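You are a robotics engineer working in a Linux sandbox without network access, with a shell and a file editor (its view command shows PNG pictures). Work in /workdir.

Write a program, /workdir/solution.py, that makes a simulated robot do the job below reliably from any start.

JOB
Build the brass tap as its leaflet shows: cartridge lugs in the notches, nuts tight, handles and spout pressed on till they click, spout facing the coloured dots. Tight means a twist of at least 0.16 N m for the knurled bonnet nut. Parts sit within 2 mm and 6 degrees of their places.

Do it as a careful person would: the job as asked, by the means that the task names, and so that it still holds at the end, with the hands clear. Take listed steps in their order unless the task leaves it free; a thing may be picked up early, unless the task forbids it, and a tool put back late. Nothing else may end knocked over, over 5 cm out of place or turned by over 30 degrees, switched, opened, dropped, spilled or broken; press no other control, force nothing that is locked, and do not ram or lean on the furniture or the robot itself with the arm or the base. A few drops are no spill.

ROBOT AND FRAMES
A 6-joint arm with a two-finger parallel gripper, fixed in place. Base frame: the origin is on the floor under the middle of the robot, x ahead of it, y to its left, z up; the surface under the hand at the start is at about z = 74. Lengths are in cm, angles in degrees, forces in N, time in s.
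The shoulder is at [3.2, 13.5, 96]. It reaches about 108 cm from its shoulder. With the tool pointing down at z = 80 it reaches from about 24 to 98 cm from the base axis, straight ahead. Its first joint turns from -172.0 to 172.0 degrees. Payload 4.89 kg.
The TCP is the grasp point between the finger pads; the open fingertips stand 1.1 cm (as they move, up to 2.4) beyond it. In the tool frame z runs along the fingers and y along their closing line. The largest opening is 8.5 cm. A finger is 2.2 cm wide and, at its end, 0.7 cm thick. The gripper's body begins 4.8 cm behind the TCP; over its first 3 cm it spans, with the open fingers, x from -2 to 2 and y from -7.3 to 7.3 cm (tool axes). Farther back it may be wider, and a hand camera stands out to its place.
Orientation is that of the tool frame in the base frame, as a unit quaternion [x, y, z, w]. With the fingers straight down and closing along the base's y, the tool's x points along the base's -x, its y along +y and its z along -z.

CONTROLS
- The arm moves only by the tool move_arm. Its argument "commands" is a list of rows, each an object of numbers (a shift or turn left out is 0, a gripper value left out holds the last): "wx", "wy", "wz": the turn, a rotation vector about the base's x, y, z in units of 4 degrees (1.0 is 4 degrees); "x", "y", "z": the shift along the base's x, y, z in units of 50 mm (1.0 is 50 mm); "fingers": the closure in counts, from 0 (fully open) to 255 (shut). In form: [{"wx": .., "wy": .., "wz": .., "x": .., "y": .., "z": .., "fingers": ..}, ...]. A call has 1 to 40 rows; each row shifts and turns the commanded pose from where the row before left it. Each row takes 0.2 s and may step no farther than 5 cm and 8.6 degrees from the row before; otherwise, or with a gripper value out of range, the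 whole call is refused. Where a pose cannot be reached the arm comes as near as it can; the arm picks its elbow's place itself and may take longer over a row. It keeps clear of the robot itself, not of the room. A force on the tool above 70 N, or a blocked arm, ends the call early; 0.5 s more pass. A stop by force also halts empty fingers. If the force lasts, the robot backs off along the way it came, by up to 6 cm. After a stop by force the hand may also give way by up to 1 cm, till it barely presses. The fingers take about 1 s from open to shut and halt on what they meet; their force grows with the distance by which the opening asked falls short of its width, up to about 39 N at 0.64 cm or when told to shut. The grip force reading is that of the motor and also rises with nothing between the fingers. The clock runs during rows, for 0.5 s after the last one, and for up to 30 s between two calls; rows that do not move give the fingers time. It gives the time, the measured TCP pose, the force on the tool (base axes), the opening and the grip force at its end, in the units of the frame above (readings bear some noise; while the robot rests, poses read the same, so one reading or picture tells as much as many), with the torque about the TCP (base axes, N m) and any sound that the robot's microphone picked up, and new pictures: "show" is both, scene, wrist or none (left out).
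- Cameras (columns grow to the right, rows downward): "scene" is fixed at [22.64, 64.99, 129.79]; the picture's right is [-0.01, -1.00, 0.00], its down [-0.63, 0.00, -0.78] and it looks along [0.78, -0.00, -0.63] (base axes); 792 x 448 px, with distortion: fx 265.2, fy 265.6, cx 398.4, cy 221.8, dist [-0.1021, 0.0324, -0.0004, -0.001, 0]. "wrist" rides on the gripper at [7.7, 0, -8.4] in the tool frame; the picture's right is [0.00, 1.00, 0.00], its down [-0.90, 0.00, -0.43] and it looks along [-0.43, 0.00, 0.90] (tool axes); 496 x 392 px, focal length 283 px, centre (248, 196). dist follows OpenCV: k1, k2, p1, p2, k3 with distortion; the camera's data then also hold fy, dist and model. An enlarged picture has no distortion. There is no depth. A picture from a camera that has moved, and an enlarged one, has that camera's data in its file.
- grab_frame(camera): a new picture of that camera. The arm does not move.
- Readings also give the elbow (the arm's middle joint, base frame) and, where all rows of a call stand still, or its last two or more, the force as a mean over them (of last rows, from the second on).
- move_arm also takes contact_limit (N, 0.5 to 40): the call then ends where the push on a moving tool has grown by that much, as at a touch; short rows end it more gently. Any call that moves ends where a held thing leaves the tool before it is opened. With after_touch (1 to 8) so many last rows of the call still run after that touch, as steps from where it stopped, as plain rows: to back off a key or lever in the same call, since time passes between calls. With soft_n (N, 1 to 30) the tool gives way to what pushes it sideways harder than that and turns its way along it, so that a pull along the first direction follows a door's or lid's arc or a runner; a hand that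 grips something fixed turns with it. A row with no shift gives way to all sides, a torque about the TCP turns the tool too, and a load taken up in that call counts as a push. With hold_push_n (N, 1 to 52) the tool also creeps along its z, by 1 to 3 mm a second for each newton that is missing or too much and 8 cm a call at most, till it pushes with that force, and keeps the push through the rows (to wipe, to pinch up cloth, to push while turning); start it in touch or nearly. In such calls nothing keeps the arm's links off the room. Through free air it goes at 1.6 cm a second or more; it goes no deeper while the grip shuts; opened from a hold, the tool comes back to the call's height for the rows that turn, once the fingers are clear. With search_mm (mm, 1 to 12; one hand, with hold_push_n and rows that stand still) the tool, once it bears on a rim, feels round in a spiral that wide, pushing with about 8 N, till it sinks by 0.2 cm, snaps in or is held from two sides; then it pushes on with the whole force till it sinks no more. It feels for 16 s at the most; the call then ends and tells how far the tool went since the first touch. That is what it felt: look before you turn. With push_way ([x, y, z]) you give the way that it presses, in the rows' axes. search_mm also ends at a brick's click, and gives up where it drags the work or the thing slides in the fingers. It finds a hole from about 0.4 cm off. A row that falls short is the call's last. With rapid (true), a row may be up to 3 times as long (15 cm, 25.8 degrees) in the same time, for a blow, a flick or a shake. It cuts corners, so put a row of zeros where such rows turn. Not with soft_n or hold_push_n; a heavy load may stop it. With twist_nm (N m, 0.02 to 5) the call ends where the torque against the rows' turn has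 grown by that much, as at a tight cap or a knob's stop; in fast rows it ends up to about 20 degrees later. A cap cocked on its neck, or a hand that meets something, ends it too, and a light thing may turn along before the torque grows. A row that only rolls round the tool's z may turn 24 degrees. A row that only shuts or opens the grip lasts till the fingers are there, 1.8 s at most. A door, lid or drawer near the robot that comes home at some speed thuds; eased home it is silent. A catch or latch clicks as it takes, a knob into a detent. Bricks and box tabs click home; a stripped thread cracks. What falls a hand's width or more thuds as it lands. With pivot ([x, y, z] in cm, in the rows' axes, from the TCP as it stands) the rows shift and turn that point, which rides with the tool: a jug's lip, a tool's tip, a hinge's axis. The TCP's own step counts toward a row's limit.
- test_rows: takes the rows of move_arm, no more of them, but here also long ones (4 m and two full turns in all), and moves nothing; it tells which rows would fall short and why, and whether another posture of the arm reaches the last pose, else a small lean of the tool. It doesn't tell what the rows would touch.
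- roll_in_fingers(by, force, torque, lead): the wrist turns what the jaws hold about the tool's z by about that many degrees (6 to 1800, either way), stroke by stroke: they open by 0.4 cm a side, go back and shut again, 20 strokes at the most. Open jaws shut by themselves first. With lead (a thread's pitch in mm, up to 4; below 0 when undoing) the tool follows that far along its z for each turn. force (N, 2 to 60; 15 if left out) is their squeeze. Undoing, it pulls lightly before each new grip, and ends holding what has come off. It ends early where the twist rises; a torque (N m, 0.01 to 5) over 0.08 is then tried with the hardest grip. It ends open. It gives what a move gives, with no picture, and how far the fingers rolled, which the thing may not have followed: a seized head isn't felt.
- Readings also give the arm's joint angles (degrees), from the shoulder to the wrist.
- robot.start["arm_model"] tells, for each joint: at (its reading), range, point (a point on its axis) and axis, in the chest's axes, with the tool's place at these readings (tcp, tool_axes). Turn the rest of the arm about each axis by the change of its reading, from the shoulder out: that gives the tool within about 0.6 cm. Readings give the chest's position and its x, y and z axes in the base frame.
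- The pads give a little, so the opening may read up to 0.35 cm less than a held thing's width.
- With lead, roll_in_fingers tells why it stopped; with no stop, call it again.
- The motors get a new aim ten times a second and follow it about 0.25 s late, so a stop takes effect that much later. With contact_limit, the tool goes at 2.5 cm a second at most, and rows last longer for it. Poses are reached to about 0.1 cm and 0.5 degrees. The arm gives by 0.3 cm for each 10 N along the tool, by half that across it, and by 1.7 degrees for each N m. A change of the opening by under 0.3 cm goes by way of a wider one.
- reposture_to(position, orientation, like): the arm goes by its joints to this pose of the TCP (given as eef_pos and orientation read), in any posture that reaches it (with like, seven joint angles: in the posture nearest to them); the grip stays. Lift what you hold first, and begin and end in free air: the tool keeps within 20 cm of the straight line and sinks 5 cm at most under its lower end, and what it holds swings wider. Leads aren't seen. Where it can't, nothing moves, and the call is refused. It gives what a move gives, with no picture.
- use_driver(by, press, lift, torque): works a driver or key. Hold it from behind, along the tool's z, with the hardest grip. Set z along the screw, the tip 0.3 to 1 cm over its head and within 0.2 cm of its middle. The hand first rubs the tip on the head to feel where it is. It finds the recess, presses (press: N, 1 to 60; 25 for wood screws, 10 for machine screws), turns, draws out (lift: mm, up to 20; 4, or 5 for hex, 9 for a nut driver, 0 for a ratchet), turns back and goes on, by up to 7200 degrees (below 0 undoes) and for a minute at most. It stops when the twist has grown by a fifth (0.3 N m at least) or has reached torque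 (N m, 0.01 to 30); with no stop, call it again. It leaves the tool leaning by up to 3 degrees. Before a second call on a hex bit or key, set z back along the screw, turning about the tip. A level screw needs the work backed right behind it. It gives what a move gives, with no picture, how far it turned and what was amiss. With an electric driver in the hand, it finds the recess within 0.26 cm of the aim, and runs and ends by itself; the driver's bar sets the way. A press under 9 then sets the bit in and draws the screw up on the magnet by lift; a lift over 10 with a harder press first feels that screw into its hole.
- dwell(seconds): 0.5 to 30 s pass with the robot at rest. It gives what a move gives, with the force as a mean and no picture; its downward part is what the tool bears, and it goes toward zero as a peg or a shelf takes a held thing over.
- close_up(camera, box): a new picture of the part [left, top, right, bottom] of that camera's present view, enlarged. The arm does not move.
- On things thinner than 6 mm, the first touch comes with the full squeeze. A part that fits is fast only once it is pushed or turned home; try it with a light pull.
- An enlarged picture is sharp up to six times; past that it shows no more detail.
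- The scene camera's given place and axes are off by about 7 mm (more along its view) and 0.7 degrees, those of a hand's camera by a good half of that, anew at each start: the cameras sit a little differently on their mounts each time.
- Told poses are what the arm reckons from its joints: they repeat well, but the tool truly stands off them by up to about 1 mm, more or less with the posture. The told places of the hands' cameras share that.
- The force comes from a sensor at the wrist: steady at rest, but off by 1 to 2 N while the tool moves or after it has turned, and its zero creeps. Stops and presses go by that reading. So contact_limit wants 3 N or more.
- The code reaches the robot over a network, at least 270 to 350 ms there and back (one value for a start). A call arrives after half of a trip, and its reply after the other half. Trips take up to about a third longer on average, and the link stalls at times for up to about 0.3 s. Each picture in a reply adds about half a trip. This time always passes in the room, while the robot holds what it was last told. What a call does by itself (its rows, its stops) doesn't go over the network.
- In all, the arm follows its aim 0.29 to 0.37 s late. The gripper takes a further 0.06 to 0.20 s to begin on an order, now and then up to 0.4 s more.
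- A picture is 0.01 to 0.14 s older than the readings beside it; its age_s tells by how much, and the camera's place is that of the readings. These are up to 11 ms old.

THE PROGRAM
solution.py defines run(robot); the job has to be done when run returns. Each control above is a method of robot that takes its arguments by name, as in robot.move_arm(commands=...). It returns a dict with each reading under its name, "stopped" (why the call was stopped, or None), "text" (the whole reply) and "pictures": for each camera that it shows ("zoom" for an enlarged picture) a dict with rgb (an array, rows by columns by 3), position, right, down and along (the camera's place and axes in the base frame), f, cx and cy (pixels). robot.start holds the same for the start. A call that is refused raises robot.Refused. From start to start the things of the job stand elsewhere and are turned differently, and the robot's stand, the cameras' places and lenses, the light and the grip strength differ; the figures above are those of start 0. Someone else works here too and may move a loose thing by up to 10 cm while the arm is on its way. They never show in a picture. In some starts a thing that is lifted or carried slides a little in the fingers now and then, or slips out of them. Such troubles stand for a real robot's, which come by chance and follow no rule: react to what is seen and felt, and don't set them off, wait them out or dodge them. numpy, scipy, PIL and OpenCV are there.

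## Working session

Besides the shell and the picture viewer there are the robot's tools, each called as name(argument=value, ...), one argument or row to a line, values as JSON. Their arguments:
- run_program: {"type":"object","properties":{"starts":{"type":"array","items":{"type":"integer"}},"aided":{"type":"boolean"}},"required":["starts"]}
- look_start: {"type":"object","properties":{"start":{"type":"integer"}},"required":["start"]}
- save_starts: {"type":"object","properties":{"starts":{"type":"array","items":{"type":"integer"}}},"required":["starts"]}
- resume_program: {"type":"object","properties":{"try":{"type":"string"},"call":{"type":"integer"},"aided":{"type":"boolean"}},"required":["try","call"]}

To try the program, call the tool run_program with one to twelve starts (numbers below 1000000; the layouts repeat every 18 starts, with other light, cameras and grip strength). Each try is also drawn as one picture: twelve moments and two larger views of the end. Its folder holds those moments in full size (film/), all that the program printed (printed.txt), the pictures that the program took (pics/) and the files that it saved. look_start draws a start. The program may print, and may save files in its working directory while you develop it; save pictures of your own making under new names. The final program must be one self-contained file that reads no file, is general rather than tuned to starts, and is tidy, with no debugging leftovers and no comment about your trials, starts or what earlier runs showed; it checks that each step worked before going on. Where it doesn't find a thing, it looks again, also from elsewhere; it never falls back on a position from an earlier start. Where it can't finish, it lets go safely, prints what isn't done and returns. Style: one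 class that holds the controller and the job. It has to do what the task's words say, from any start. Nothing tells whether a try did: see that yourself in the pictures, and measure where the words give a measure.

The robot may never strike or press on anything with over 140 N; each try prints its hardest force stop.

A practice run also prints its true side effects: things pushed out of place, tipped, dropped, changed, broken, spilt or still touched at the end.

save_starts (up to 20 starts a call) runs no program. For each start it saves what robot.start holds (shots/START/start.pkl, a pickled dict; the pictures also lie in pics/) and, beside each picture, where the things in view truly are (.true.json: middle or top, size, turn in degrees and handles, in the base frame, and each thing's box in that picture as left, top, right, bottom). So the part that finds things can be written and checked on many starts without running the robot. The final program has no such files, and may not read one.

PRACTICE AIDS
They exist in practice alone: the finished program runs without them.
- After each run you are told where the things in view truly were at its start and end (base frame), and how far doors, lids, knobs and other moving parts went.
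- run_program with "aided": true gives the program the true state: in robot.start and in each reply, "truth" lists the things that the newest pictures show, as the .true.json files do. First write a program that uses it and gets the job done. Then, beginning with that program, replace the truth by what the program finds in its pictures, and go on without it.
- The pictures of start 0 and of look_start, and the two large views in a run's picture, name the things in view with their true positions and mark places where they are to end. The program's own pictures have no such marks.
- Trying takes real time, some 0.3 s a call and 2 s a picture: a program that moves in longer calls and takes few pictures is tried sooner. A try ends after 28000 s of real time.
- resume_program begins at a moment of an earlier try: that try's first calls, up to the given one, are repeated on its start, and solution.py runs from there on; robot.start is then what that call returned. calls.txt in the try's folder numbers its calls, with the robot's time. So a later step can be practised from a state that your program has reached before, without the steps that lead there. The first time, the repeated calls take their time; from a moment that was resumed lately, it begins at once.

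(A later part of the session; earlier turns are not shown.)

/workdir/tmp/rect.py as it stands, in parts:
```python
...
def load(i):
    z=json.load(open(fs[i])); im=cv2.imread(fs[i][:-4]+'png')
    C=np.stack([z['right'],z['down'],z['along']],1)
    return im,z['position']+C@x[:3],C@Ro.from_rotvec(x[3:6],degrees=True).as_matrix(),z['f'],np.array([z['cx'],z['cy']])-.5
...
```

```bash
cd /workdir && cat src/30_arm.py src/40_camera.py src/90_run.py
```

```text
class TapBuilder:
    """Finds the parts with the wrist camera and assembles them in the leaflet's order."""

    def __init__(self, robot):
        self.robot = robot
        self.reading_bias = np.zeros(3)
        self.camera_fix = np.eye(4)
        self.white = np.zeros(3, np.float32)
        self.tap = None
        self.leaflet = None
        self.shapes = {kind: make_shape(kind) for kind in SHAPES}
        self.loose = []
        self.fitted = []
        self.held = None
        self.take_reading(robot.start)
        self.first_view = self.take_view(robot.start["pictures"]["wrist"], trust=1.0)

    # ------------------------------------------------------------------ the arm

    def take_reading(self, reply):
        self.reply = reply
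        self.tool = pose(reply["eef_pos"] + self.reading_bias, Rotation.from_quat(reply["orientation"]).as_matrix())
        self.width = reply["width"]
        self.force = np.array(reply["ft_force"], float)

    def send(self, rows, **options):
        """Runs rows of (shift, turn); returns whether they all ran."""
        commands = [dict(zip(("x", "y", "z", "wx", "wy", "wz"), map(float, np.r_[shift / 5, spin / 4])))
                    for shift, spin in rows]
        for first in range(0, len(commands), 40):
            self.take_reading(self.robot.move_arm(commands=commands[first:first + 40], **options))
            if self.reply["stopped"]:
                return False
        return True

    def follow(self, poses, **options):
        before = [self.tool] + list(poses[:-1])
        return self.send([(b[:3, 3] - a[:3, 3], turn_of(b @ inverse(a))) for a, b in zip(before, poses)], **options)

    def move(self, goal, step=3.5, **options):
        return self.follow(self.line(self.tool, goal, step), **options)

    def set_fingers(self, width):
        counts = int(np.clip(round((FULL_OPENING - width) * 30), 0, 255))
        self.take_reading(self.robot.move_arm(commands=[{"fingers": counts}]))

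    @staticmethod
    def arm_plane(position, pointing):
        """The wrist's middle, the arm's outward and sideways directions, and the fifth joint's axis."""
        wrist = position - HAND_LENGTH * pointing
        offset = wrist[..., :2] - SHOULDER[:2]
        reach = np.maximum(np.linalg.norm(offset, axis=-1), SIDE_STEP)
        heading = np.degrees(np.arctan2(offset[..., 1], offset[..., 0]) - np.arcsin(SIDE_STEP / reach))
        outward, sideways = ring(heading), ring(heading + 90)
        return wrist, outward, sideways, unit(np.cross(pointing, sideways))

    def roll_of(self, tools):
        """The last joint's angle at these tool poses."""
        fifth = self.arm_plane(tools[..., :3, 3], tools[..., :3, 2])[3]
        return np.degrees(np.arctan2(np.sum(fifth * tools[..., :3, 1], -1), -np.sum(fifth * tools[..., :3, 0], -1)))

    def tool_at(self, position, pointing, roll):
        back = -self.arm_plane(position, pointing)[3]
        return pose(position, np.stack([back, np.cross(pointing, back), pointing], 1)) @ turn(roll * Z)

    def arm_joints(self, tools):
        """The wrist, the link before it, the forearm's end and the elbow, and whether the arm gets there."""
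        wrist, outward, sideways, fifth = self.arm_plane(tools[..., :3, 3], tools[..., :3, 2])
        link = wrist - WRIST_LINK * fifth
        end = link - SIDE_STEP * sideways
        span = np.linalg.norm(end - SHOULDER, axis=-1, keepdims=True)
        along = unit(end - SHOULDER)
        foot = (span ** 2 + UPPER_ARM ** 2 - FOREARM ** 2) / (2 * span)
        elbow = SHOULDER + foot * along + np.sqrt(np.maximum(UPPER_ARM ** 2 - foot ** 2, 0)) * np.cross(along, sideways)
        reachable = ((span[..., 0] < UPPER_ARM + FOREARM - 0.9) & (np.sum((end - SHOULDER) * outward, -1) > 12)
                     & (span[..., 0] > 20) & (np.abs(self.roll_of(tools)) < 166) & (tools[..., 2, 2] < -0.45))
        return wrist, link, end, elbow, reachable

    def line(self, start, goal, step):
        """Poses along a straight way, with the last joint turning through its own range."""
        rolls = self.roll_of(np.array([start, goal]))
        lean = swing(start[:3, 2], goal[:3, 2])
        length = np.linalg.norm(goal[:3, 3] - start[:3, 3])
        count = int(np.ceil(max(length / step, np.linalg.norm(turn_of(goal @ inverse(start))) / 7.5, 1)))
        while True:
            poses = [self.tool_at(start[:3, 3] * (1 - t) + goal[:3, 3] * t, apply(turn(lean * t), start[:3, 2]),
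                                  rolls[0] * (1 - t) + rolls[1] * t) for t in np.arange(1, count + 1) / count]
            widest = max(np.linalg.norm(turn_of(b @ inverse(a))) for a, b in zip([start] + poses, poses))
            if widest < 8.3:
                return poses
            count = int(count * widest / 8) + 1

    # ------------------------------------------------------------------ keeping clear

    @staticmethod
    def fingertip(width):
        """How far the fingertips stand beyond the grasp point at this opening."""
        return np.sqrt(5.715 ** 2 - (width / 2 - 0.65) ** 2) - 3.285

    def hand_balls(self, width):
        """Balls (x, y, z, radius) in the tool frame that fill the fingers, the gripper and the camera."""
        tip, half = self.fingertip(width), width / 2
        finger = [grid(np.linspace(-PAD_HALF, PAD_HALF, 4), (half, half + 0.75), (tip, tip - 0.8, tip - 1.8), (0,))]
        for out, back, radius in ((0.95, 1.4, 0.6), (1.15, 2.5, 0.75), (1.45, 3.6, 0.9), (2.0, 4.8, 1.1)):
            finger.append(grid((radius - 1.3, 1.3 - radius), (half + out,), (tip - back,), (radius,)))
        finger.append([(0, 2.4 + half * 0.7, -4.6, 1.6), (0, 4.2 + half / 4, -6.6, 2.1), (0, 4.9, -9.2, 2.1)])
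        finger = np.vstack(finger)
        body = [(0, -2, -6.8, 2.1), (0, 2, -6.8, 2.1), (0, 0, -10.5, 4), (0, 0, -14, 4), (0, 0, -18, 4.3),
                (-4.4, 0, -8.6, 2.3), (-4.4, 0, -11.5, 2.3), (8.3, 0, -9.6, 2.3), (5.5, 0, -11.3, 1.2)]
        return np.vstack([finger, finger * (1, -1, 1, 1), body])

    def obstacles(self, without=None):
        if self.tap is None:
            return [box((-200, -200, 0), (200, 200, TABLE_LEVEL + 15))]
        solids = placed(self.tap, [TABLE, BOARD, BLOCK] + BRASS_BODY + RESTS + WALLS)
        sheet = [placed(turn(LEAFLET_LEAN * Y), [box((-0.3, -half, 0), (0.3, half, LEAFLET_LENGTH))])
                 for half in (LEAFLET_WIDTH / 2 + 0.5, 40)]
        if self.leaflet is None:
            solids += placed(self.tap @ pose(22 * X), sheet[1])
        else:
            solids += placed(self.leaflet, sheet[0])
        for part in self.loose + self.fitted:
            if part is not without and part is not self.held:
                solids += self.solids_of(part)
        return solids

    def solids_of(self, part):
        if part.pose is None:
            return [rod(part.spot - Z, part.spot + (4 if part.colour else 1.5) * Z, 2.4)]
        return placed(part.pose, self.shapes[part.kind].solids)

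    def clearance(self, tools, solids, width=None, with_load=True):
        """The least gap between the robot and the solids at each tool pose; -9 where it can't be reached."""
        tools = np.asarray(tools).reshape(-1, 4, 4)
        balls = self.hand_balls(self.width if width is None else width)
        if self.held and with_load:
            skin = self.shapes[self.held.kind].sparse_skin
            balls = np.vstack([balls, np.c_[apply(self.held.in_hand, skin), np.zeros(len(skin))]])
        wrist, link, end, elbow, reachable = self.arm_joints(tools)
        arm = [wrist, wrist - 4 * tools[:, :3, 2], (wrist + link) / 2, link, link + (link - wrist) * 0.3,
               (link + end) / 2] + [end + (elbow - end) * t for t in np.arange(0, 0.8, 0.1)]
        points = np.concatenate([balls[:, :3] @ tools[:, :3, :3].transpose(0, 2, 1) + tools[:, None, :3, 3],
                                 np.stack(arm, 1)], 1)
        radii = np.r_[balls[:, 3], np.full(len(arm), 5.0)]
        return np.where(reachable, (distance_to(solids, points) - radii).min(1), -9.0)

    def route(self, goal):
        """The corners of a clear way to the goal, or None."""
        solids = self.obstacles()
        start = self.tool
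        gaps = np.minimum(self.clearance([start, goal], solids), 1.8) - 0.25
        top = max(start[2, 3], goal[2, 3])
        ways = [[goal]]
        for inward, rise in product((0, 6, 14), (0, 3, 6, 10, 15, 21, 28)):
            way = []
            for end in (start, goal):
                position = end[:3, 3] - inward * unit((end[:3, 3] - SHOULDER) * (1, 1, 0))
                position[2] = top + rise
                way.append(pose(position, end[:3, :3]))
            ways.append(way + [goal])
        for way in ways:
            for a, b in zip([start] + way, way):
                poses = np.array(self.line(a, b, 1.2))
                need = np.minimum(1.5, np.minimum(*[gap + 0.12 * np.linalg.norm(poses[:, :3, 3] - end[:3, 3], axis=1)
                                                    for gap, end in zip(gaps, (start, goal))]))
                if np.any(self.clearance(poses, solids) < need):
                    break
            else:
                return [b for a, b in zip([start] + way, way) if not np.allclose(a, b, atol=1e-3)]
        return None

    def travel(self, goal):
        """Goes to the goal round all known things; returns whether it got there."""
        way = self.route(goal)
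        return way is not None and all(self.move(corner) for corner in way)

    # ------------------------------------------------------------------ the camera

    def take_view(self, picture, trust=0.3):
        """Wraps a wrist picture; its pose is steadier than the arm's own reading and corrects that."""
        axes = np.stack([picture["right"], picture["down"], picture["along"]], 1)
        told = pose(picture["position"], Rotation.from_matrix(axes).as_matrix())
        self.tool = told @ inverse(MOUNT)
        self.reading_bias += trust * (self.tool[:3, 3] - self.reply["eef_pos"] - self.reading_bias)
        return Record(rgb=picture["rgb"], told=told, camera=told @ self.camera_fix, f=picture["f"], tool=self.tool,
                      centre=np.array([picture["cx"], picture["cy"]]) - 0.5, width=self.width, cache={})

    def snap(self):
        return self.take_view(self.robot.grab_frame(camera="wrist")["pictures"]["wrist"])

    def lens_at(self, tool):
        """What the whole wrist picture would be at this tool pose, without its pixels."""
        return Record(camera=tool @ MOUNT @ self.camera_fix, f=self.first_view.f, centre=self.first_view.centre,
                      tool=tool, width=self.width)

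    def zoom(self, point, radius):
        """An enlarged picture of the ball round a point."""
        lens = self.lens_at(self.tool)
        size = np.array(self.first_view.rgb.shape[1::-1])
        middle, depth = self.project(lens, point)
        stretch = np.hypot(1, np.linalg.norm(middle - lens.centre) / lens.f)
        half = size / 2 * np.clip(lens.f * radius * stretch / max(depth, 1) / (size[1] / 2), 0.17, 1)
        middle = np.clip(middle, half, size - half)
        corners = [int(round(v)) for v in np.r_[middle - half, middle + half]]
        return self.take_view(self.robot.close_up(camera="wrist", box=corners)["pictures"]["zoom"])

    @staticmethod
    def project(view, points):
        local = (points - view.camera[:3, 3]) @ view.camera[:3, :3]
        return local[..., :2] / np.maximum(local[..., 2:], 1e-3) * view.f + view.centre, local[..., 2]

    @staticmethod
    def rays(view, pixels):
        flat = (np.asarray(pixels, float) - view.centre) / view.f
        return unit(np.concatenate([flat, np.ones_like(flat[..., :1])], -1)) @ view.camera[:3, :3].T

    def on_level(self, view, pixels, level):
        rays = self.rays(view, pixels)
        return view.camera[:3, 3] + rays * (level - view.camera[2, 3]) / np.minimum(rays[..., 2:], -1e-3)

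    @staticmethod
    def sample(image, pixels):
        """The image's values at these pixels; zero outside it."""
        flat = pixels.reshape(-1, pixels.shape[-2], 2).astype(np.float32)
        values = cv2.remap(image, flat[..., 0], flat[..., 1], cv2.INTER_LINEAR)
        return values.reshape(pixels.shape[:-1] + image.shape[2:])

    def materials(self, view):
        """How much each pixel looks like brass, red, blue or wood, from colour ratios that shadows leave alone."""
        if "materials" not in view.cache:
            logs = np.log(cv2.GaussianBlur(view.rgb.astype(np.float32), (0, 0), 0.8) + 3) - self.white
            redness, warmth = logs[..., 0] - logs[..., 1], logs[..., 1] - logs[..., 2]
            lit = np.clip((view.rgb.max(-1) - 12) / 14, 0, 1).astype(np.float32)
            brass = np.clip((warmth - redness - 0.26) / 0.16, 0, 1) * lit
            red = np.clip((redness - warmth - 0.2) / 0.2, 0, 1) * lit
            view.cache["materials"] = {
                "brass": brass, "red": red, "blue": np.clip((-redness - warmth - 0.3) / 0.25, 0, 1) * lit,
                "wood": np.clip((redness + warmth - 0.4) / 0.15, 0, 1) * (1 - brass) * (1 - red)}
        return view.cache["materials"]

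    def pose_to_see(self, target, ranges, avoid=(), slant=25, rows=(90, 140, 190)):
        """Clear tool poses that show the target from a new direction, best first."""
        outward = unit((target - SHOULDER) * (1, 1, 0))
        tools = []
        for lean, roll, row in product((0, 15, 30, 45), range(-150, 151, 30), rows):
            tool = self.tool_at(target + 10 * Z, apply(turn(lean * np.cross(outward, Z)), -Z), roll)
            lens = self.lens_at(tool)
            ray = self.rays(lens, (lens.centre[0], row))
            tools += [pose(target - reach * ray - lens.camera[:3, 3]) @ tool for reach in ranges]
        tools = np.array(tools)
        sight = target - (tools @ MOUNT)[:, :3, 3]
        cost = (np.abs(np.linalg.norm(sight, axis=1) - ranges[0]) + np.abs(angle(sight, -Z) - slant) / 5
                + angle(tools[:, :3, 2], -Z) / 8 + np.abs(self.roll_of(tools) - self.roll_of(self.tool)) / 40
                + np.abs(self.roll_of(tools)) / 60)
        for view in avoid:
            cost += np.maximum(0, 36 - angle(sight, target - view.camera[:3, 3])) * 0.8
        solids = self.obstacles()
        screens = [solid for solid in solids if distance_to([solid], target) > 1.5]
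        way = target - unit(sight)[:, None] * np.arange(2, 14, 1.0)[:, None]
        cost += 6 * np.maximum(0, 2.2 - distance_to(screens, way).min(1))
        order = [i for i in np.argsort(cost) if self.arm_joints(tools[i])[4]]
        return (tools[i] for i in order if self.clearance(tools[i], solids)[0] > 2)

    def go_and_see(self, target, ranges, **options):
        """Takes the camera to where it sees the target; returns whether it got there."""
        return any(self.travel(tool) for tool, _ in zip(self.pose_to_see(target, ranges, **options), range(6)))

    # ------------------------------------------------------------------ the tap body

    def dot_outline(self, view, colour):
        """Pixels round the edge of a coloured dot near where it is expected, or None."""
        material = self.materials(view)[colour]
        spot = apply(self.tap, DOTS[colour])
        outlines = cv2.findContours((material > 0.5).astype(np.uint8), cv2.RETR_EXTERNAL, cv2.CHAIN_APPROX_NONE)[0]
        for outline in sorted(outlines, key=len, reverse=True)[:4]:
            edge = self.on_level(view, outline[:, 0], spot[2])[:, :2].astype(np.float32)
            middle, radius = cv2.minEnclosingCircle(edge)
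            if (abs(radius - DOT_RADIUS) < 0.2 and cv2.contourArea(edge) > 0.8 * np.pi * radius ** 2
                    and np.linalg.norm(middle - spot[:2]) < 2):
                spokes = np.r_[middle, spot[2]] + ring(np.arange(0, 360, 9.0))[:, None] * np.linspace(
                    radius - 0.2, radius + 0.2, 41)[:, None]
                pixels = self.project(view, spokes)[0]
                logs = np.log(cv2.GaussianBlur(self.sample(view.rgb, pixels).astype(np.float32), (7, 1), 1.5) + 3)
                change = np.gradient(logs - logs.mean(-1, keepdims=True), axis=1)
                return pixels[np.arange(len(pixels)), np.linalg.norm(change, axis=-1).argmax(1)]
        return None

    def tap_from_dots(self, view):
        """The tap's pose from a red and a blue dot on wood with the brass plate behind them, or None."""
        materials, spots = self.materials(view), {}
        for colour in SIDE:
            _, _, stats, middles = cv2.connectedComponentsWithStats((materials[colour] > 0.5).astype(np.uint8))
            spots[colour] = [self.on_level(view, middle, TABLE_LEVEL + BLOCK_TOP)
                             for middle, area in zip(middles[1:], stats[1:, 4]) if area > 12]
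        probes = [(DOTS[c] + 0.5 * ring(np.arange(0, 360, 45.0)), c) for c in SIDE]
        probes += [(DOTS[c] + 1.5 * ring(np.array([60.0, 90, 120, 240, 270, 300])), "wood") for c in SIDE]
        probes += [(grid((-4.2,), range(-5, 6), (BLOCK_TOP,)), "wood"),
                   (grid((-1.8, 1.8), range(-8, 9), (PLATE_TOP,)), "brass")]
        best, best_score = None, 0.3
        for red, blue in product(spots["red"], spots["blue"]):
            if abs(np.linalg.norm(red - blue) - 15) < 1.5:
                side = unit(red - blue)
                tap = pose((red + blue) / 2, np.stack([np.cross(side, Z), side, Z], 1)) @ pose(-DOTS["red"] * (1, 0, 1))
                score = min(self.sample(materials[name], self.project(view, apply(tap, points))[0]).mean()
                            for points, name in probes)
                if score > best_score:
                    best, best_score = tap, score
        return best

    def find_tap(self):
        """Sweeps the camera over the table until it shows the tap body."""
        self.set_fingers(FULL_OPENING)
        self.tap = self.tap_from_dots(self.first_view)
        headings = (15, 40, -10, 65, -35)
        for radius, heading in product((56, 42), headings):
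            if self.tap is None and self.travel(self.tool_at(radius * ring(float(heading)) + 106 * Z, -Z, 0)):
                self.tap = self.tap_from_dots(self.snap())
        return self.tap is not None

    def calibrate(self):
        """Finds the camera's true mounting and the tap's exact pose from the dots, seen from all round."""
        seen = []
        stations = ((0, 0, 20), (0, 22, 19), (-75, 10, 22), (-140, 20, 21), (0, -15, 27), (75, 10, 22), (140, 20, 21))
        for yaw, pitch, reach in stations:
            tool = self.tap @ turn(yaw * Z) @ turn((180 + pitch) * Y)
            camera = tool @ MOUNT
            tool = pose(apply(self.tap, (-4.15, 0, 7)) - reach * camera[:3, 2] - camera[:3, 3]) @ tool
            lifts = [pose(rise * Z) @ tool for rise in range(0, 9, 2)]
            clear = [lifted for lifted in lifts if self.clearance(lifted, self.obstacles())[0] > 3.5]
            if clear and self.travel(clear[0]):
                for colour in SIDE:
                    view = self.zoom(apply(self.tap, DOTS[colour]), 2.6)
                    outline = self.dot_outline(view, colour)
                    if outline is not None:
                        seen.append((view, colour, outline))
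                if len({colour for _, colour, _ in seen}) == 2:
                    misfit = self.fit_calibration(seen)
        return len(seen) >= 7 and misfit < 0.05

    def fit_calibration(self, seen):
        def unpack(values):
            return pose(values[:3]) @ turn(values[3:6]), pose(values[6:9]) @ turn(values[9] * Z)

        def misfits(values):
            fix, tap = unpack(values)
            errors = []
            for view, colour, outline in seen:
                view.camera = view.told @ fix
                spot = apply(tap, DOTS[colour])
                errors.append(np.linalg.norm(self.on_level(view, outline, spot[2]) - spot, axis=1) - values[10])
            return np.concatenate(errors + [values[:6] * 0.04, [0.02 * (values[8] - TABLE_LEVEL)]])

        start = np.r_[self.camera_fix[:3, 3], turn_of(self.camera_fix), self.tap[:3, 3], turn_of(self.tap)[2], DOT_RADIUS]
        result = least_squares(misfits, start, loss="soft_l1", f_scale=0.03)
        self.camera_fix, self.tap = unpack(result.x)
        return np.median(np.abs(result.fun))


def run(robot):
    TapBuilder(robot).build()
```

```bash
cd /workdir && cat dev/collect.py && ls runs && ls tmp && ls dev
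```

```text
import pickle, time
def run(robot):
    b=TapBuilder(robot); t0=time.process_time()
    truth={}
    def strip(v): return dict(jpg=cv2.imencode('.png',v.rgb)[1],told=v.told,camera=v.camera,f=v.f,centre=v.centre,tool=v.tool,width=v.width)
    print('found',b.find_tap(),b.tap[:3,3].round(2),turn_of(b.tap).round(2))
    print('cal',b.calibrate(),b.tap[:3,3].round(3),turn_of(b.tap).round(2),b.camera_fix[:3,3].round(3),turn_of(b.camera_fix).round(2),b.reading_bias.round(2),time.process_time()-t0)
    D=dict(tap=b.tap,fix=b.camera_fix,survey=[],parts=[])
    class Spy:
        def __getattr__(s,n):
            def f(**k):
                r=getattr(robot,n)(**k)
                if 'truth' in r and r['pictures']: Spy.truth=r['truth']
                if r['stopped']: print('STOP',r['text'])
                return r
            return f
    b.robot=Spy(); things=list(robot.start['truth'])
    for x,y in [(2,-26),(2,0),(2,28),(15,30),(15,3),(15,-24)]:
        ok=b.go_and_see(apply(b.tap,(x,y,1.2)),(33,36,40),slant=14,rows=(130,)); v=b.snap(); D['survey'].append(strip(v))
        for t in Spy.truth:
            if not any(t['name']==u['name'] and np.linalg.norm(np.array(t['centre'])-u['centre'])<1 for u in things): things.append(t)
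    D['things']=things
    things=[t for t in things if any(k in t['name'] for k in ('cartridge','nut','handle','collar','spout'))]
    b.loose=[Record(pose=None,spot=np.array(t['centre']),colour='x') for t in things]
    for t in sorted(things,key=lambda t:t['centre'][1]):
        views=[]; c=np.array(t['centre'])+np.random.normal(size=3)*0.3; big='brass' in t['name']
        for k in range(3):
            ok=b.go_and_see(c,(26,30,35) if big else (18,21,25,30),avoid=views,slant=(15,35,40)[k])
            if not ok: print('no view',t['name'],k); continue
            views.append(b.zoom(c,13 if big else 4.2))
        now=min([u for u in Spy.truth if u['name']==t['name']] or [t],key=lambda u:np.linalg.norm(np.array(u['centre'])-t['centre']))
        if now['centre']!=t['centre']: print('MOVED',t,now)
        D['parts'].append(dict(truth=t,after=now,guess=c,views=[strip(v) for v in views]))
    pickle.dump(D,open('data.pkl','wb')); print('cpu',time.process_time()-t0)
002_start1
003_start13
004_start13
005_start13
006_start13
007_start13
008_start13
009_start13
010_start13
011_start13
012_start13
013_start13
014_start13
015_start13
016_start13
a.png
cal.py
cal13.npy
cal2.py
lib0.py
m.py
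mont.py
ortho.py
r2.py
rect.py
sc0.png
sc1.png
sc2.png
v.py
collect.py
```

run_program(
  starts=[31,18],
  aided=true,
)

```text
start 31: the program ran to its end; ended at 141 s after 89 calls; force stops 0; side effects: none; picture: runs/017_start31/film.png
truly, at the start (base frame, cm): red valve cartridge middle [45.0, 24.0, 75.0], turned -92.0 degrees; blue valve cartridge middle [65.4, 45.9, 78.0], turned 66.0 degrees; spout collar middle [67.9, 15.6, 76.2], turned 145.0 degrees; knurled bonnet nut middle [70.2, 33.9, 76.0], turned -12.0 degrees; red tap handle middle [53.7, 35.8, 76.7], turned -10.0 degrees; knurled bonnet nut middle [53.1, 43.8, 76.0], turned -38.0 degrees; blue tap handle middle [80.1, 41.6, 75.5], turned 164.0 degrees; brass spout middle [58.7, -15.4, 77.3], turned 98.0 degrees; tap body middle [56.9, 11.5, 79.7], turned -90.0 degrees; grey parts board middle [62.9, 11.5, 75.2], turned -90.0 degrees; tap leaflet middle [89.9, 13.0, 87.3], turned -88.0 degrees
truly, at the end (base frame, cm): red valve cartridge middle [45.0, 24.0, 75.0], turned -92.0 degrees; blue valve cartridge middle [65.4, 45.9, 78.0], turned 66.0 degrees; red tap handle middle [53.7, 35.8, 76.7], turned -10.0 degrees; knurled bonnet nut middle [53.1, 43.8, 76.0], turned -38.0 degrees; blue tap handle middle [80.1, 41.6, 75.5], turned 164.0 degrees; brass spout middle [58.7, -15.4, 77.3], turned 98.0 degrees; red napkin middle [61.2, 63.0, 75.5], its own corners [[66.1, 66.9, 74.1], [71.5, 61.6, 74.1], [56.4, 53.1, 74.6], [53.0, 73.2, 74.1]], 35% lying open; tap body middle [56.9, 11.5, 79.7], turned -90.0 degrees; grey parts board middle [62.9, 11.5, 75.2], turned -90.0 degrees; tap leaflet middle [89.9, 13.0, 87.3], turned -88.0 degrees
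found True [57.31 12.19 73.94] [ 0.    0.   -0.16]
cal True [56.88  11.622 74.022] [0.   0.   0.13] [-0.151 -0.35   0.232] [ 0.28 -0.25 -0.04] [-0.06  0.04 -0.02] 0.653316312
cpu 4.705487218

start 18: the program ran to its end; ended at 149 s after 87 calls; force stops 0; side effects: none; picture: runs/017_start18/film.png
truly, at the start (base frame, cm): red valve cartridge middle [49.0, 54.8, 78.0], turned -127.0 degrees; blue valve cartridge middle [51.1, 71.1, 76.8], turned -45.0 degrees; spout collar middle [59.7, 13.2, 75.8], turned -143.0 degrees; knurled bonnet nut middle [65.4, 40.5, 76.0], turned 85.0 degrees; red tap handle middle [34.1, 44.8, 76.7], turned -134.0 degrees; knurled bonnet nut middle [46.7, 59.7, 76.0], turned 119.0 degrees; blue tap handle middle [54.7, 50.5, 76.7], turned -112.0 degrees; brass spout middle [77.2, 12.9, 77.3], turned 144.0 degrees; tap body middle [56.9, 30.7, 79.7], turned -45.0 degrees; red napkin middle [23.5, 70.1, 75.5], its own corners [[24.2, 76.3, 74.1], [31.8, 76.5, 74.1], [27.1, 59.8, 74.6], [10.5, 71.6, 74.1]], 35% lying open
truly, at the end (base frame, cm): blue valve cartridge middle [51.1, 71.1, 76.8], turned -45.0 degrees; spout collar middle [59.7, 13.2, 75.8], turned -143.0 degrees; knurled bonnet nut middle [65.4, 40.5, 76.0], turned 85.0 degrees; knurled bonnet nut middle [46.7, 59.7, 76.0], turned 119.0 degrees; blue tap handle middle [54.7, 50.5, 76.7], turned -112.0 degrees; brass spout middle [77.2, 12.9, 77.3], turned 144.0 degrees; red napkin middle [23.5, 70.1, 75.5], its own corners [[24.2, 76.3, 74.1], [31.8, 76.5, 74.1], [27.1, 59.8, 74.6], [10.5, 71.6, 74.1]], 35% lying open; grey parts board middle [61.1, 34.9, 75.2], turned -45.0 degrees; tap leaflet middle [81.9, 53.5, 87.3], turned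 -41.0 degrees; tap body middle [56.9, 30.7, 79.7], turned -45.0 degrees
found True [56.78 30.84 73.94] [ 0.    0.   45.22]
cal True [56.925 30.809 74.043] [ 0.   0.  45.1] [-0.229  0.23  -0.384] [0.07 0.27 0.01] [0.04 0.07 0.01] 0.546118466
cpu 4.575361861
```

View /workdir/runs/017_start31/film.png

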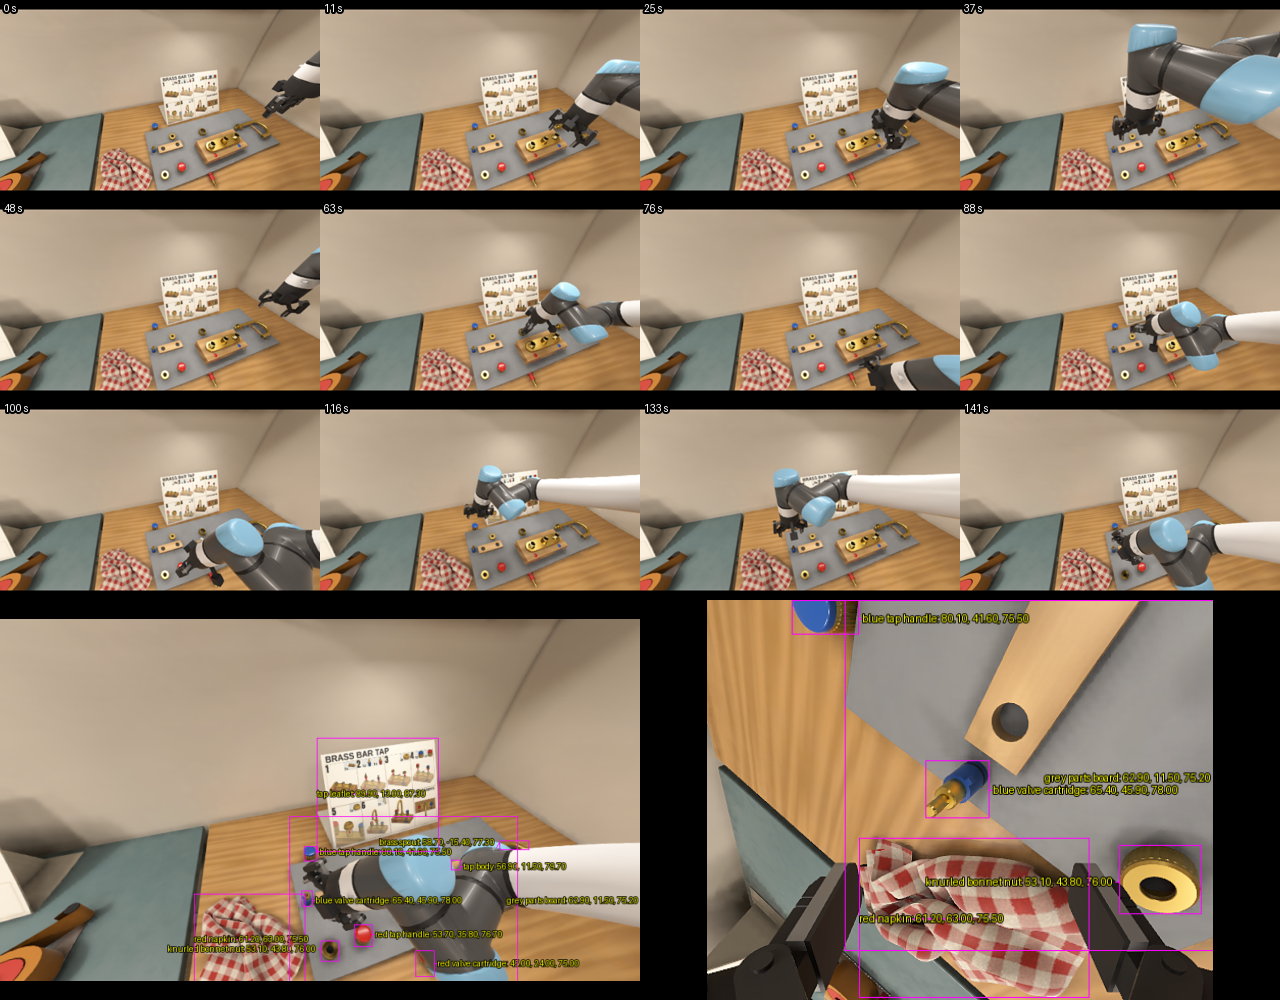

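```bash
cd /workdir && ls runs/017_start31 runs/017_start31/pics | head -30; cat > tmp/dv.py <<'E'
import pickle,sys,cv2,numpy as np
D=pickle.load(open(sys.argv[1]+'/data.pkl','rb'))
dec=lambda v:cv2.imdecode(v['jpg'],1)[...,::-1]
if sys.argv[2]=='s':
    ims=[dec(v) for v in D['survey']]; cols=3
else:
    ims=[cv2.resize(dec(v),None,fx=.6,fy=.6,interpolation=cv2.INTER_AREA) for p in D['parts'] for v in p['views']]; cols=6
while len(ims)%cols: ims.append(ims[0]*0)
cv2.imwrite('tmp/a.png',np.vstack([np.hstack(ims[i:i+cols]) for i in range(0,len(ims),cols)]))
E
python3 tmp/dv.py runs/017_start31 p
```

```text
runs/017_start31:
calls.txt
data.pkl
film
film.png
pics
printed.txt
solution.py

runs/017_start31/pics:
000_scene.json
000_scene.png
000_wrist.json
000_wrist.png
003_zoom.json
003_zoom.png
004_zoom.json
004_zoom.png
007_zoom.json
007_zoom.png
008_zoom.json
008_zoom.png
010_zoom.json
010_zoom.png
011_zoom.json
011_zoom.png
014_zoom.json
014_zoom.png
015_zoom.json
015_zoom.png
```

View /workdir/tmp/a.png

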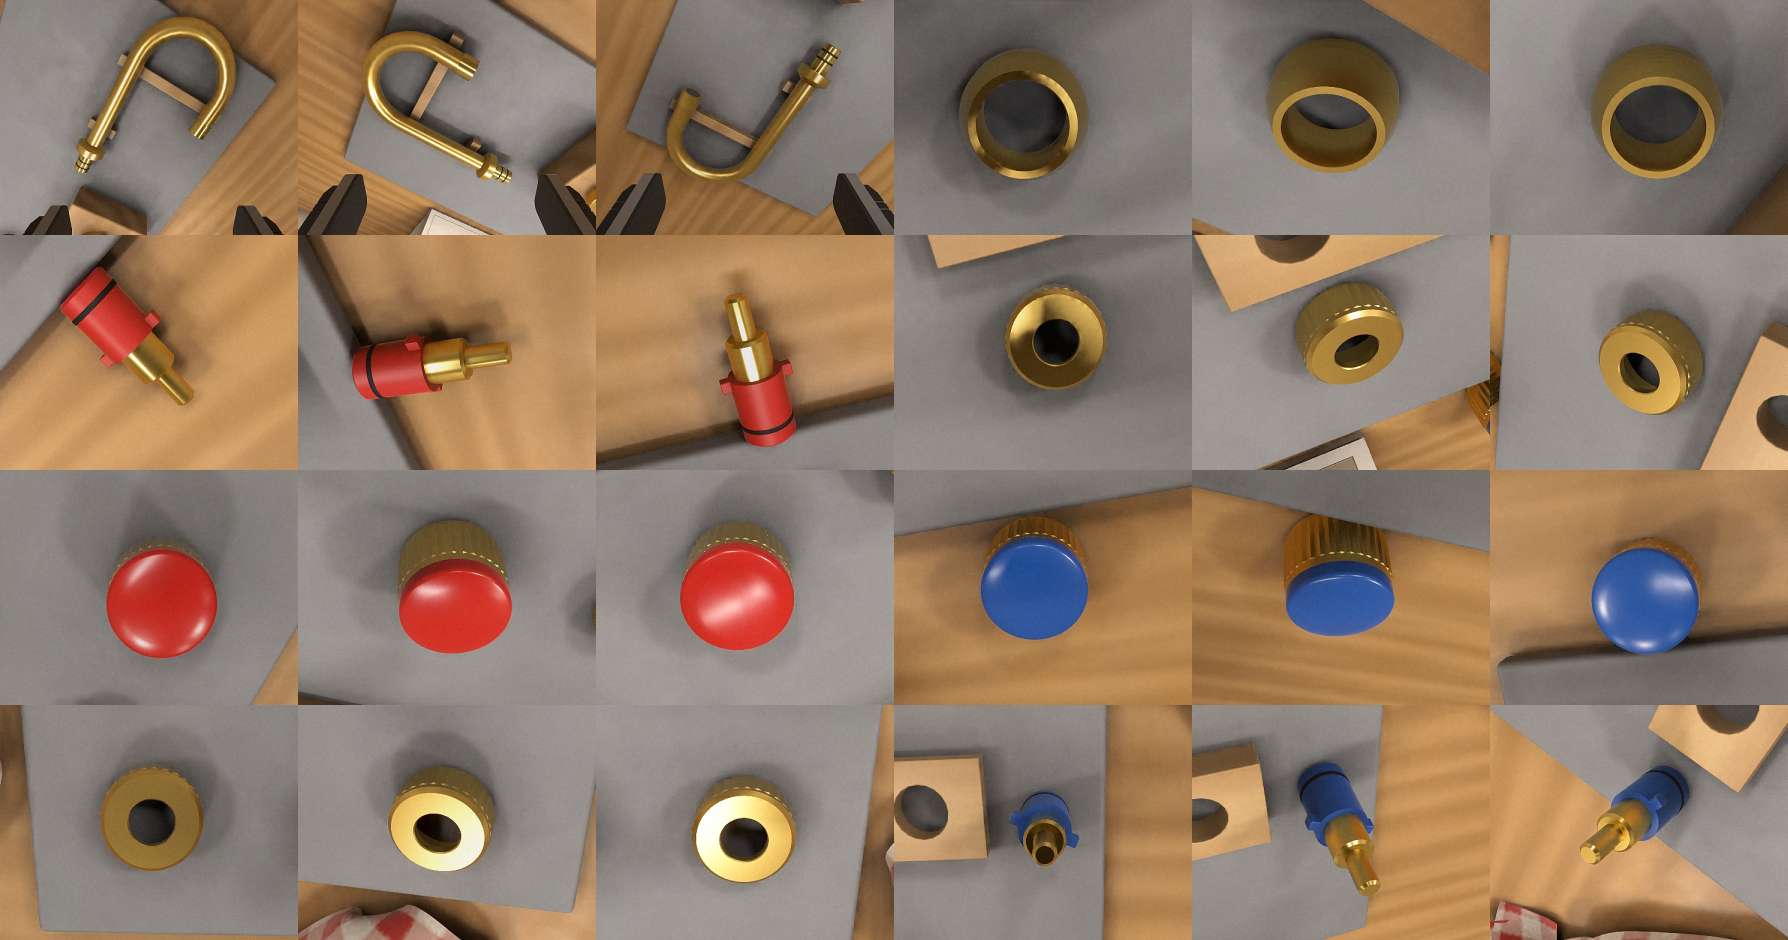

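run_program(
  starts=[19,22,26,28,29,20,21,23],
  aided=true,
)

```text
start 19: the program ran to its end; ended at 155 s after 88 calls; force stops 0; side effects: none; picture: runs/018_start19/film.png
truly, at the start (base frame, cm): red valve cartridge middle [70.7, 18.6, 78.0], turned -142.0 degrees; blue valve cartridge middle [59.8, 44.1, 78.0], turned 123.0 degrees; spout collar middle [71.3, 5.5, 76.2], turned 178.0 degrees; knurled bonnet nut middle [77.8, 31.2, 76.0], turned -132.0 degrees; red tap handle middle [58.3, 32.7, 76.7], turned -99.0 degrees; knurled bonnet nut middle [72.0, 23.9, 76.0], turned 95.0 degrees; blue tap handle middle [76.4, 17.8, 76.7], turned -148.0 degrees; brass spout middle [63.7, -10.4, 77.3], turned 99.0 degrees; tap body middle [61.9, 16.5, 79.7], turned -90.0 degrees
truly, at the end (base frame, cm): blue valve cartridge middle [59.8, 44.1, 78.0], turned 123.0 degrees; knurled bonnet nut middle [77.8, 31.2, 76.0], turned -132.0 degrees; red tap handle middle [58.3, 32.7, 76.7], turned -99.0 degrees; knurled bonnet nut middle [72.0, 23.9, 76.0], turned 95.0 degrees; blue tap handle middle [76.4, 17.8, 76.7], turned -148.0 degrees; brass spout middle [63.7, -10.4, 77.3], turned 99.0 degrees; red napkin middle [66.2, 68.0, 75.5], its own corners [[71.1, 71.9, 74.1], [76.5, 66.6, 74.1], [61.4, 58.1, 74.6], [58.0, 78.2, 74.1]], 35% lying open; tap body middle [61.9, 16.5, 79.7], turned -90.0 degrees; grey parts board middle [67.9, 16.5, 75.2], turned -90.0 degrees; tap leaflet middle [96.4, 21.2, 87.3], turned -88.0 degrees
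found True [61.57 16.65 73.94] [0.   0.   0.11]
cal True [61.918 16.5   74.036] [0.   0.   0.19] [-0.094  0.231  0.346] [-0.08 -0.02 -0.08] [-0.05 -0.11 -0.01] 0.7861685039999999
cpu 5.395256035

start 22: the program ran to its end; ended at 150 s after 88 calls; force stops 0; side effects: none; picture: runs/018_start22/film.png
truly, at the start (base frame, cm): red valve cartridge middle [79.7, 18.7, 78.0], turned 145.0 degrees; blue valve cartridge middle [81.9, 58.2, 75.0], turned -177.0 degrees; spout collar middle [80.2, 6.8, 76.2], turned 137.0 degrees; knurled bonnet nut middle [51.1, 23.4, 75.4], turned -110.0 degrees; red tap handle middle [73.4, 15.0, 76.7], turned 31.0 degrees; knurled bonnet nut middle [71.6, 33.2, 76.0], turned -120.0 degrees; blue tap handle middle [49.6, 37.3, 75.8], turned -101.0 degrees; brass spout middle [63.7, -10.5, 77.3], turned 100.0 degrees
truly, at the end (base frame, cm): blue valve cartridge middle [81.9, 58.2, 75.0], turned -177.0 degrees; knurled bonnet nut middle [51.1, 23.4, 75.4], turned -110.0 degrees; red tap handle middle [73.4, 15.0, 76.7], turned 31.0 degrees; blue tap handle middle [49.6, 37.3, 75.8], turned -101.0 degrees; brass spout middle [63.7, -10.5, 77.3], turned 100.0 degrees; red napkin middle [66.2, 68.0, 75.5], its own corners [[71.1, 71.8, 74.1], [76.5, 66.6, 74.1], [61.4, 58.1, 74.6], [58.0, 78.2, 74.1]], 35% lying open; grey parts board middle [67.9, 16.5, 75.2], turned -90.0 degrees; tap leaflet middle [96.0, 16.3, 87.3], turned -91.0 degrees; tap body middle [61.9, 16.5, 79.7], turned -90.0 degrees
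found True [62.26 16.1  73.94] [0.   0.   0.23]
cal True [61.983 16.494 74.04 ] [0.   0.   0.28] [ 0.209 -0.27   0.442] [0.05 0.32 0.12] [ 0.01 -0.1  -0.  ] 0.8160273060000001
cpu 5.189160764

start 26: the program ran to its end; ended at 139 s after 83 calls; force stops 0; side effects: none; picture: runs/018_start26/film.png
truly, at the start (base frame, cm): red valve cartridge middle [76.2, 19.8, 78.0], turned -138.0 degrees; blue valve cartridge middle [73.2, 38.6, 78.0], turned 155.0 degrees; spout collar middle [74.9, 8.8, 76.2], turned -112.0 degrees; knurled bonnet nut middle [76.9, 32.5, 76.0], turned -84.0 degrees; red tap handle middle [81.2, 62.1, 75.8], turned 10.0 degrees; knurled bonnet nut middle [63.9, 56.1, 76.0], turned -58.0 degrees; blue tap handle middle [53.8, 53.0, 76.7], turned 20.0 degrees; brass spout middle [63.7, -5.5, 77.3], turned 99.0 degrees
truly, at the end (base frame, cm): red valve cartridge middle [76.2, 19.8, 78.0], turned -138.0 degrees; blue valve cartridge middle [73.2, 38.6, 78.0], turned 155.0 degrees; spout collar middle [74.9, 8.8, 76.2], turned -112.0 degrees; knurled bonnet nut middle [76.9, 32.5, 76.0], turned -84.0 degrees; red tap handle middle [81.2, 62.1, 75.8], turned 10.0 degrees; knurled bonnet nut middle [63.9, 56.1, 76.0], turned -58.0 degrees; blue tap handle middle [53.8, 53.0, 76.7], turned 20.0 degrees; brass spout middle [63.7, -5.5, 77.3], turned 99.0 degrees; red napkin middle [66.2, 73.0, 75.5], its own corners [[71.1, 76.8, 74.1], [76.5, 71.6, 74.1], [61.4, 63.1, 74.6], [58.0, 83.2, 74.1]], 35% lying open; grey parts board middle [67.9, 21.5, 75.2], turned -90.0 degrees; tap body middle [61.9, 21.5, 79.7], turned -90.0 degrees; tap leaflet middle [96.5, 18.8, 87.3], turned -92.0 degrees
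found True [61.76 21.18 73.94] [0.   0.   0.82]
cal True [61.872 21.581 73.937] [ 0.    0.   -0.08] [0.009 0.234 0.166] [0.11 0.67 0.26] [-0.06  0.1  -0.03] 0.829133165
cpu 5.199359225

start 28: the program ran to its end; ended at 151 s after 87 calls; force stops 0; side effects: none; picture: runs/018_start28/film.png
truly, at the start (base frame, cm): red valve cartridge middle [83.6, 32.9, 78.0], turned -53.0 degrees; blue valve cartridge middle [94.2, 48.7, 76.8], turned -56.0 degrees; spout collar middle [86.8, -12.3, 76.2], turned 63.0 degrees; knurled bonnet nut middle [61.0, 26.6, 75.4], turned -126.0 degrees; red tap handle middle [87.9, 23.7, 76.7], turned 119.0 degrees; knurled bonnet nut middle [85.9, 42.7, 76.0], turned -56.0 degrees; blue tap handle middle [81.4, 14.4, 76.7], turned 144.0 degrees; brass spout middle [73.7, -5.4, 77.3], turned 100.0 degrees
truly, at the end (base frame, cm): blue valve cartridge middle [94.2, 48.7, 76.8], turned -56.0 degrees; spout collar middle [85.6, -4.0, 76.2], turned 56.0 degrees; knurled bonnet nut middle [61.0, 26.6, 75.4], turned -126.0 degrees; knurled bonnet nut middle [85.9, 42.7, 76.0], turned -56.0 degrees; blue tap handle middle [81.4, 14.4, 76.7], turned 144.0 degrees; brass spout middle [73.7, -5.4, 77.3], turned 100.0 degrees; grey parts board middle [77.9, 21.5, 75.2], turned -90.0 degrees; tap leaflet middle [105.5, 18.3, 87.3], turned -87.0 degrees; tap body middle [71.9, 21.5, 79.7], turned -90.0 degrees
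found True [71.87 22.01 73.94] [0.   0.   0.82]
cal True [71.933 21.616 73.973] [0.   0.   0.15] [-0.208 -0.302 -0.338] [-0.1  -0.36  0.41] [0.02 0.08 0.02] 0.7944668500000001
MOVED {'name': 'spout collar', 'centre': [86.8, -12.3, 76.2], 'size': [4.4, 4.4, 2.1], 'yaw': 63.0, 'tilt': 0, 'foot_top_z': [75.2, 77.3]} {'name': 'spout collar', 'centre': [85.6, -4.0, 76.2], 'size': [4.4, 4.4, 2.1], 'yaw': 56.0, 'tilt': 0, 'foot_top_z': [75.2, 77.3]}
cpu 5.323536488

start 29: the program ran to its end; ended at 143 s after 84 calls; force stops 0; side effects: none; picture: runs/018_start29/film.png
truly, at the start (base frame, cm): red valve cartridge middle [85.8, 25.6, 78.0], turned -163.0 degrees; blue valve cartridge middle [86.6, 31.1, 78.0], turned -142.0 degrees; spout collar middle [88.1, 5.6, 76.2], turned -158.0 degrees; knurled bonnet nut middle [75.2, 41.6, 76.0], turned -39.0 degrees; red tap handle middle [90.9, 56.9, 76.7], turned 27.0 degrees; knurled bonnet nut middle [84.0, 43.8, 76.0], turned 50.0 degrees; blue tap handle middle [63.1, 51.8, 76.7], turned 29.0 degrees; brass spout middle [73.7, -5.4, 77.3], turned 100.0 degrees
truly, at the end (base frame, cm): red valve cartridge middle [85.8, 25.6, 78.0], turned -163.0 degrees; blue valve cartridge middle [86.6, 31.1, 78.0], turned -142.0 degrees; knurled bonnet nut middle [75.2, 41.6, 76.0], turned -39.0 degrees; red tap handle middle [90.9, 56.9, 76.7], turned 27.0 degrees; knurled bonnet nut middle [84.0, 43.8, 76.0], turned 50.0 degrees; blue tap handle middle [63.1, 51.8, 76.7], turned 29.0 degrees; red napkin middle [76.2, 73.0, 75.5], its own corners [[81.1, 76.9, 74.1], [86.5, 71.6, 74.1], [71.4, 63.1, 74.6], [68.0, 83.2, 74.1]], 35% lying open; tap leaflet middle [104.7, 23.3, 87.3], turned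 -91.0 degrees; grey parts board middle [77.9, 21.5, 75.2], turned -90.0 degrees; tap body middle [71.9, 21.5, 79.7], turned -90.0 degrees
found True [72.33 22.01 73.94] [0.   0.   0.72]
cal True [72.034 21.564 74.074] [0.   0.   0.22] [-0.271 -0.082 -0.259] [ 0.12 -0.22 -0.15] [ 0.07 -0.01 -0.  ] 0.820569245
cpu 5.09412049

start 20: the program ran to its end; ended at 144 s after 85 calls; force stops 0; side effects: none; picture: runs/018_start20/film.png
truly, at the start (base frame, cm): red valve cartridge middle [69.6, 36.3, 78.0], turned 140.0 degrees; blue valve cartridge middle [90.1, 37.4, 76.8], turned 168.0 degrees; spout collar middle [90.2, -19.5, 75.6], turned 164.0 degrees; knurled bonnet nut middle [76.7, 7.7, 76.0], turned 171.0 degrees; red tap handle middle [84.6, 26.2, 76.7], turned -56.0 degrees; knurled bonnet nut middle [85.3, 47.1, 76.0], turned 58.0 degrees; blue tap handle middle [65.0, 29.1, 76.7], turned -40.0 degrees; brass spout middle [68.7, -15.4, 77.3], turned 100.0 degrees; tap body middle [66.9, 11.5, 79.7], turned -90.0 degrees; grey parts board middle [72.9, 11.5, 75.2], turned -90.0 degrees
truly, at the end (base frame, cm): red valve cartridge middle [69.6, 36.3, 78.0], turned 140.0 degrees; blue valve cartridge middle [90.1, 37.4, 76.8], turned 168.0 degrees; spout collar middle [90.2, -19.5, 75.6], turned 164.0 degrees; knurled bonnet nut middle [85.3, 47.1, 76.0], turned 58.0 degrees; blue tap handle middle [65.0, 29.1, 76.7], turned -40.0 degrees; brass spout middle [68.7, -15.4, 77.3], turned 99.0 degrees; red napkin middle [71.2, 63.0, 75.5], its own corners [[76.1, 66.9, 74.1], [81.5, 61.6, 74.1], [66.4, 53.1, 74.6], [63.0, 73.2, 74.1]], 35% lying open; grey parts board middle [72.9, 11.5, 75.2], turned -90.0 degrees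; tap body middle [66.9, 11.5, 79.7], turned -90.0 degrees; tap leaflet middle [101.9, 6.7, 87.3], turned -90.0 degrees
found True [66.81 12.39 73.94] [0.   0.   0.13]
cal True [66.848 11.56  73.966] [ 0.    0.   -0.03] [-0.561 -0.107  0.172] [-0.18 -0.03  0.17] [-0.1   0.05 -0.02] 0.8449303890000001
MOVED {'name': 'red tap handle', 'centre': [84.6, 26.2, 76.7], 'size': [3.7, 3.7, 3.1], 'yaw': -56.0, 'tilt': 0, 'foot_top_z': [75.2, 78.3]} {'name': 'red tap handle', 'centre': [74.8, 27.4, 76.7], 'size': [3.7, 3.7, 3.1], 'yaw': -67.0, 'tilt': 0, 'foot_top_z': [75.2, 78.3]}
cpu 5.260863525

start 21: the program ran to its end; ended at 143 s after 86 calls; force stops 0; side effects: none; picture: runs/018_start21/film.png
truly, at the start (base frame, cm): red valve cartridge middle [46.4, 22.6, 76.8], turned -56.0 degrees; blue valve cartridge middle [52.5, 46.9, 78.0], turned 166.0 degrees; spout collar middle [74.5, -9.9, 76.2], turned -29.0 degrees; knurled bonnet nut middle [68.2, 3.9, 76.0], turned -130.0 degrees; red tap handle middle [68.7, 21.0, 76.7], turned 115.0 degrees; knurled bonnet nut middle [71.7, 33.6, 76.0], turned 145.0 degrees; blue tap handle middle [82.8, 43.9, 75.5], turned -117.0 degrees; brass spout middle [58.7, -15.5, 77.3], turned 100.0 degrees
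truly, at the end (base frame, cm): red valve cartridge middle [46.4, 22.6, 76.8], turned -56.0 degrees; blue valve cartridge middle [52.5, 46.9, 78.0], turned 166.0 degrees; spout collar middle [74.5, -9.9, 76.2], turned -29.0 degrees; knurled bonnet nut middle [71.7, 33.6, 76.0], turned 145.0 degrees; blue tap handle middle [82.8, 43.9, 75.5], turned -117.0 degrees; brass spout middle [58.7, -15.5, 77.3], turned 100.0 degrees; red napkin middle [61.2, 63.0, 75.5], its own corners [[66.1, 66.8, 74.1], [71.5, 61.6, 74.1], [56.4, 53.1, 74.6], [53.0, 73.2, 74.1]], 35% lying open; tap body middle [56.9, 11.5, 79.7], turned -90.0 degrees; grey parts board middle [62.9, 11.5, 75.2], turned -90.0 degrees
found True [57.22 12.06 73.94] [ 0.    0.   -0.21]
cal True [56.884 11.575 73.985] [ 0.    0.   -0.14] [-0.03  -0.252 -0.344] [ 0.07 -0.74 -0.05] [-0.07  0.08 -0.02] 0.8258682910000001
cpu 5.182627062

start 23: the program ran to its end; ended at 140 s after 85 calls; force stops 0; side effects: none; picture: runs/018_start23/film.png
truly, at the start (base frame, cm): red valve cartridge middle [86.1, 38.8, 76.8], turned -97.0 degrees; blue valve cartridge middle [81.7, 13.4, 78.0], turned -143.0 degrees; spout collar middle [77.7, -6.4, 76.2], turned -69.0 degrees; knurled bonnet nut middle [57.0, 34.9, 76.0], turned 100.0 degrees; red tap handle middle [63.3, 33.9, 76.7], turned -27.0 degrees; knurled bonnet nut middle [76.3, 19.3, 76.0], turned -112.0 degrees; blue tap handle middle [79.6, 42.4, 76.7], turned 33.0 degrees; brass spout middle [63.7, -15.4, 77.3], turned 100.0 degrees; tap body middle [61.9, 11.5, 79.7], turned -90.0 degrees; grey parts board middle [67.9, 11.5, 75.2], turned -90.0 degrees
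truly, at the end (base frame, cm): red valve cartridge middle [86.1, 38.8, 76.8], turned -97.0 degrees; blue valve cartridge middle [81.7, 13.4, 78.0], turned -143.0 degrees; spout collar middle [77.7, -6.4, 76.2], turned -69.0 degrees; knurled bonnet nut middle [57.0, 34.9, 76.0], turned 100.0 degrees; red tap handle middle [63.3, 33.9, 76.7], turned -27.0 degrees; knurled bonnet nut middle [76.3, 19.3, 76.0], turned -112.0 degrees; blue tap handle middle [79.6, 42.4, 76.7], turned 33.0 degrees; brass spout middle [63.7, -15.4, 77.3], turned 100.0 degrees; red napkin middle [66.2, 63.0, 75.5], its own corners [[71.1, 66.9, 74.1], [76.5, 61.6, 74.1], [61.4, 53.1, 74.6], [58.0, 73.2, 74.1]], 35% lying open; grey parts board middle [67.9, 11.5, 75.2], turned -90.0 degrees; tap body middle [61.9, 11.5, 79.7], turned -90.0 degrees; tap leaflet middle [96.8, 8.8, 87.3], turned -89.0 degrees
found True [62.01 11.74 73.94] [ 0.    0.   -0.46]
cal True [61.884 11.614 74.027] [0.  0.  0.5] [ 0.047  0.163 -0.164] [ 0.15 -0.21 -0.7 ] [-0.07 -0.03  0.02] 0.786518021
cpu 5.19718541
```

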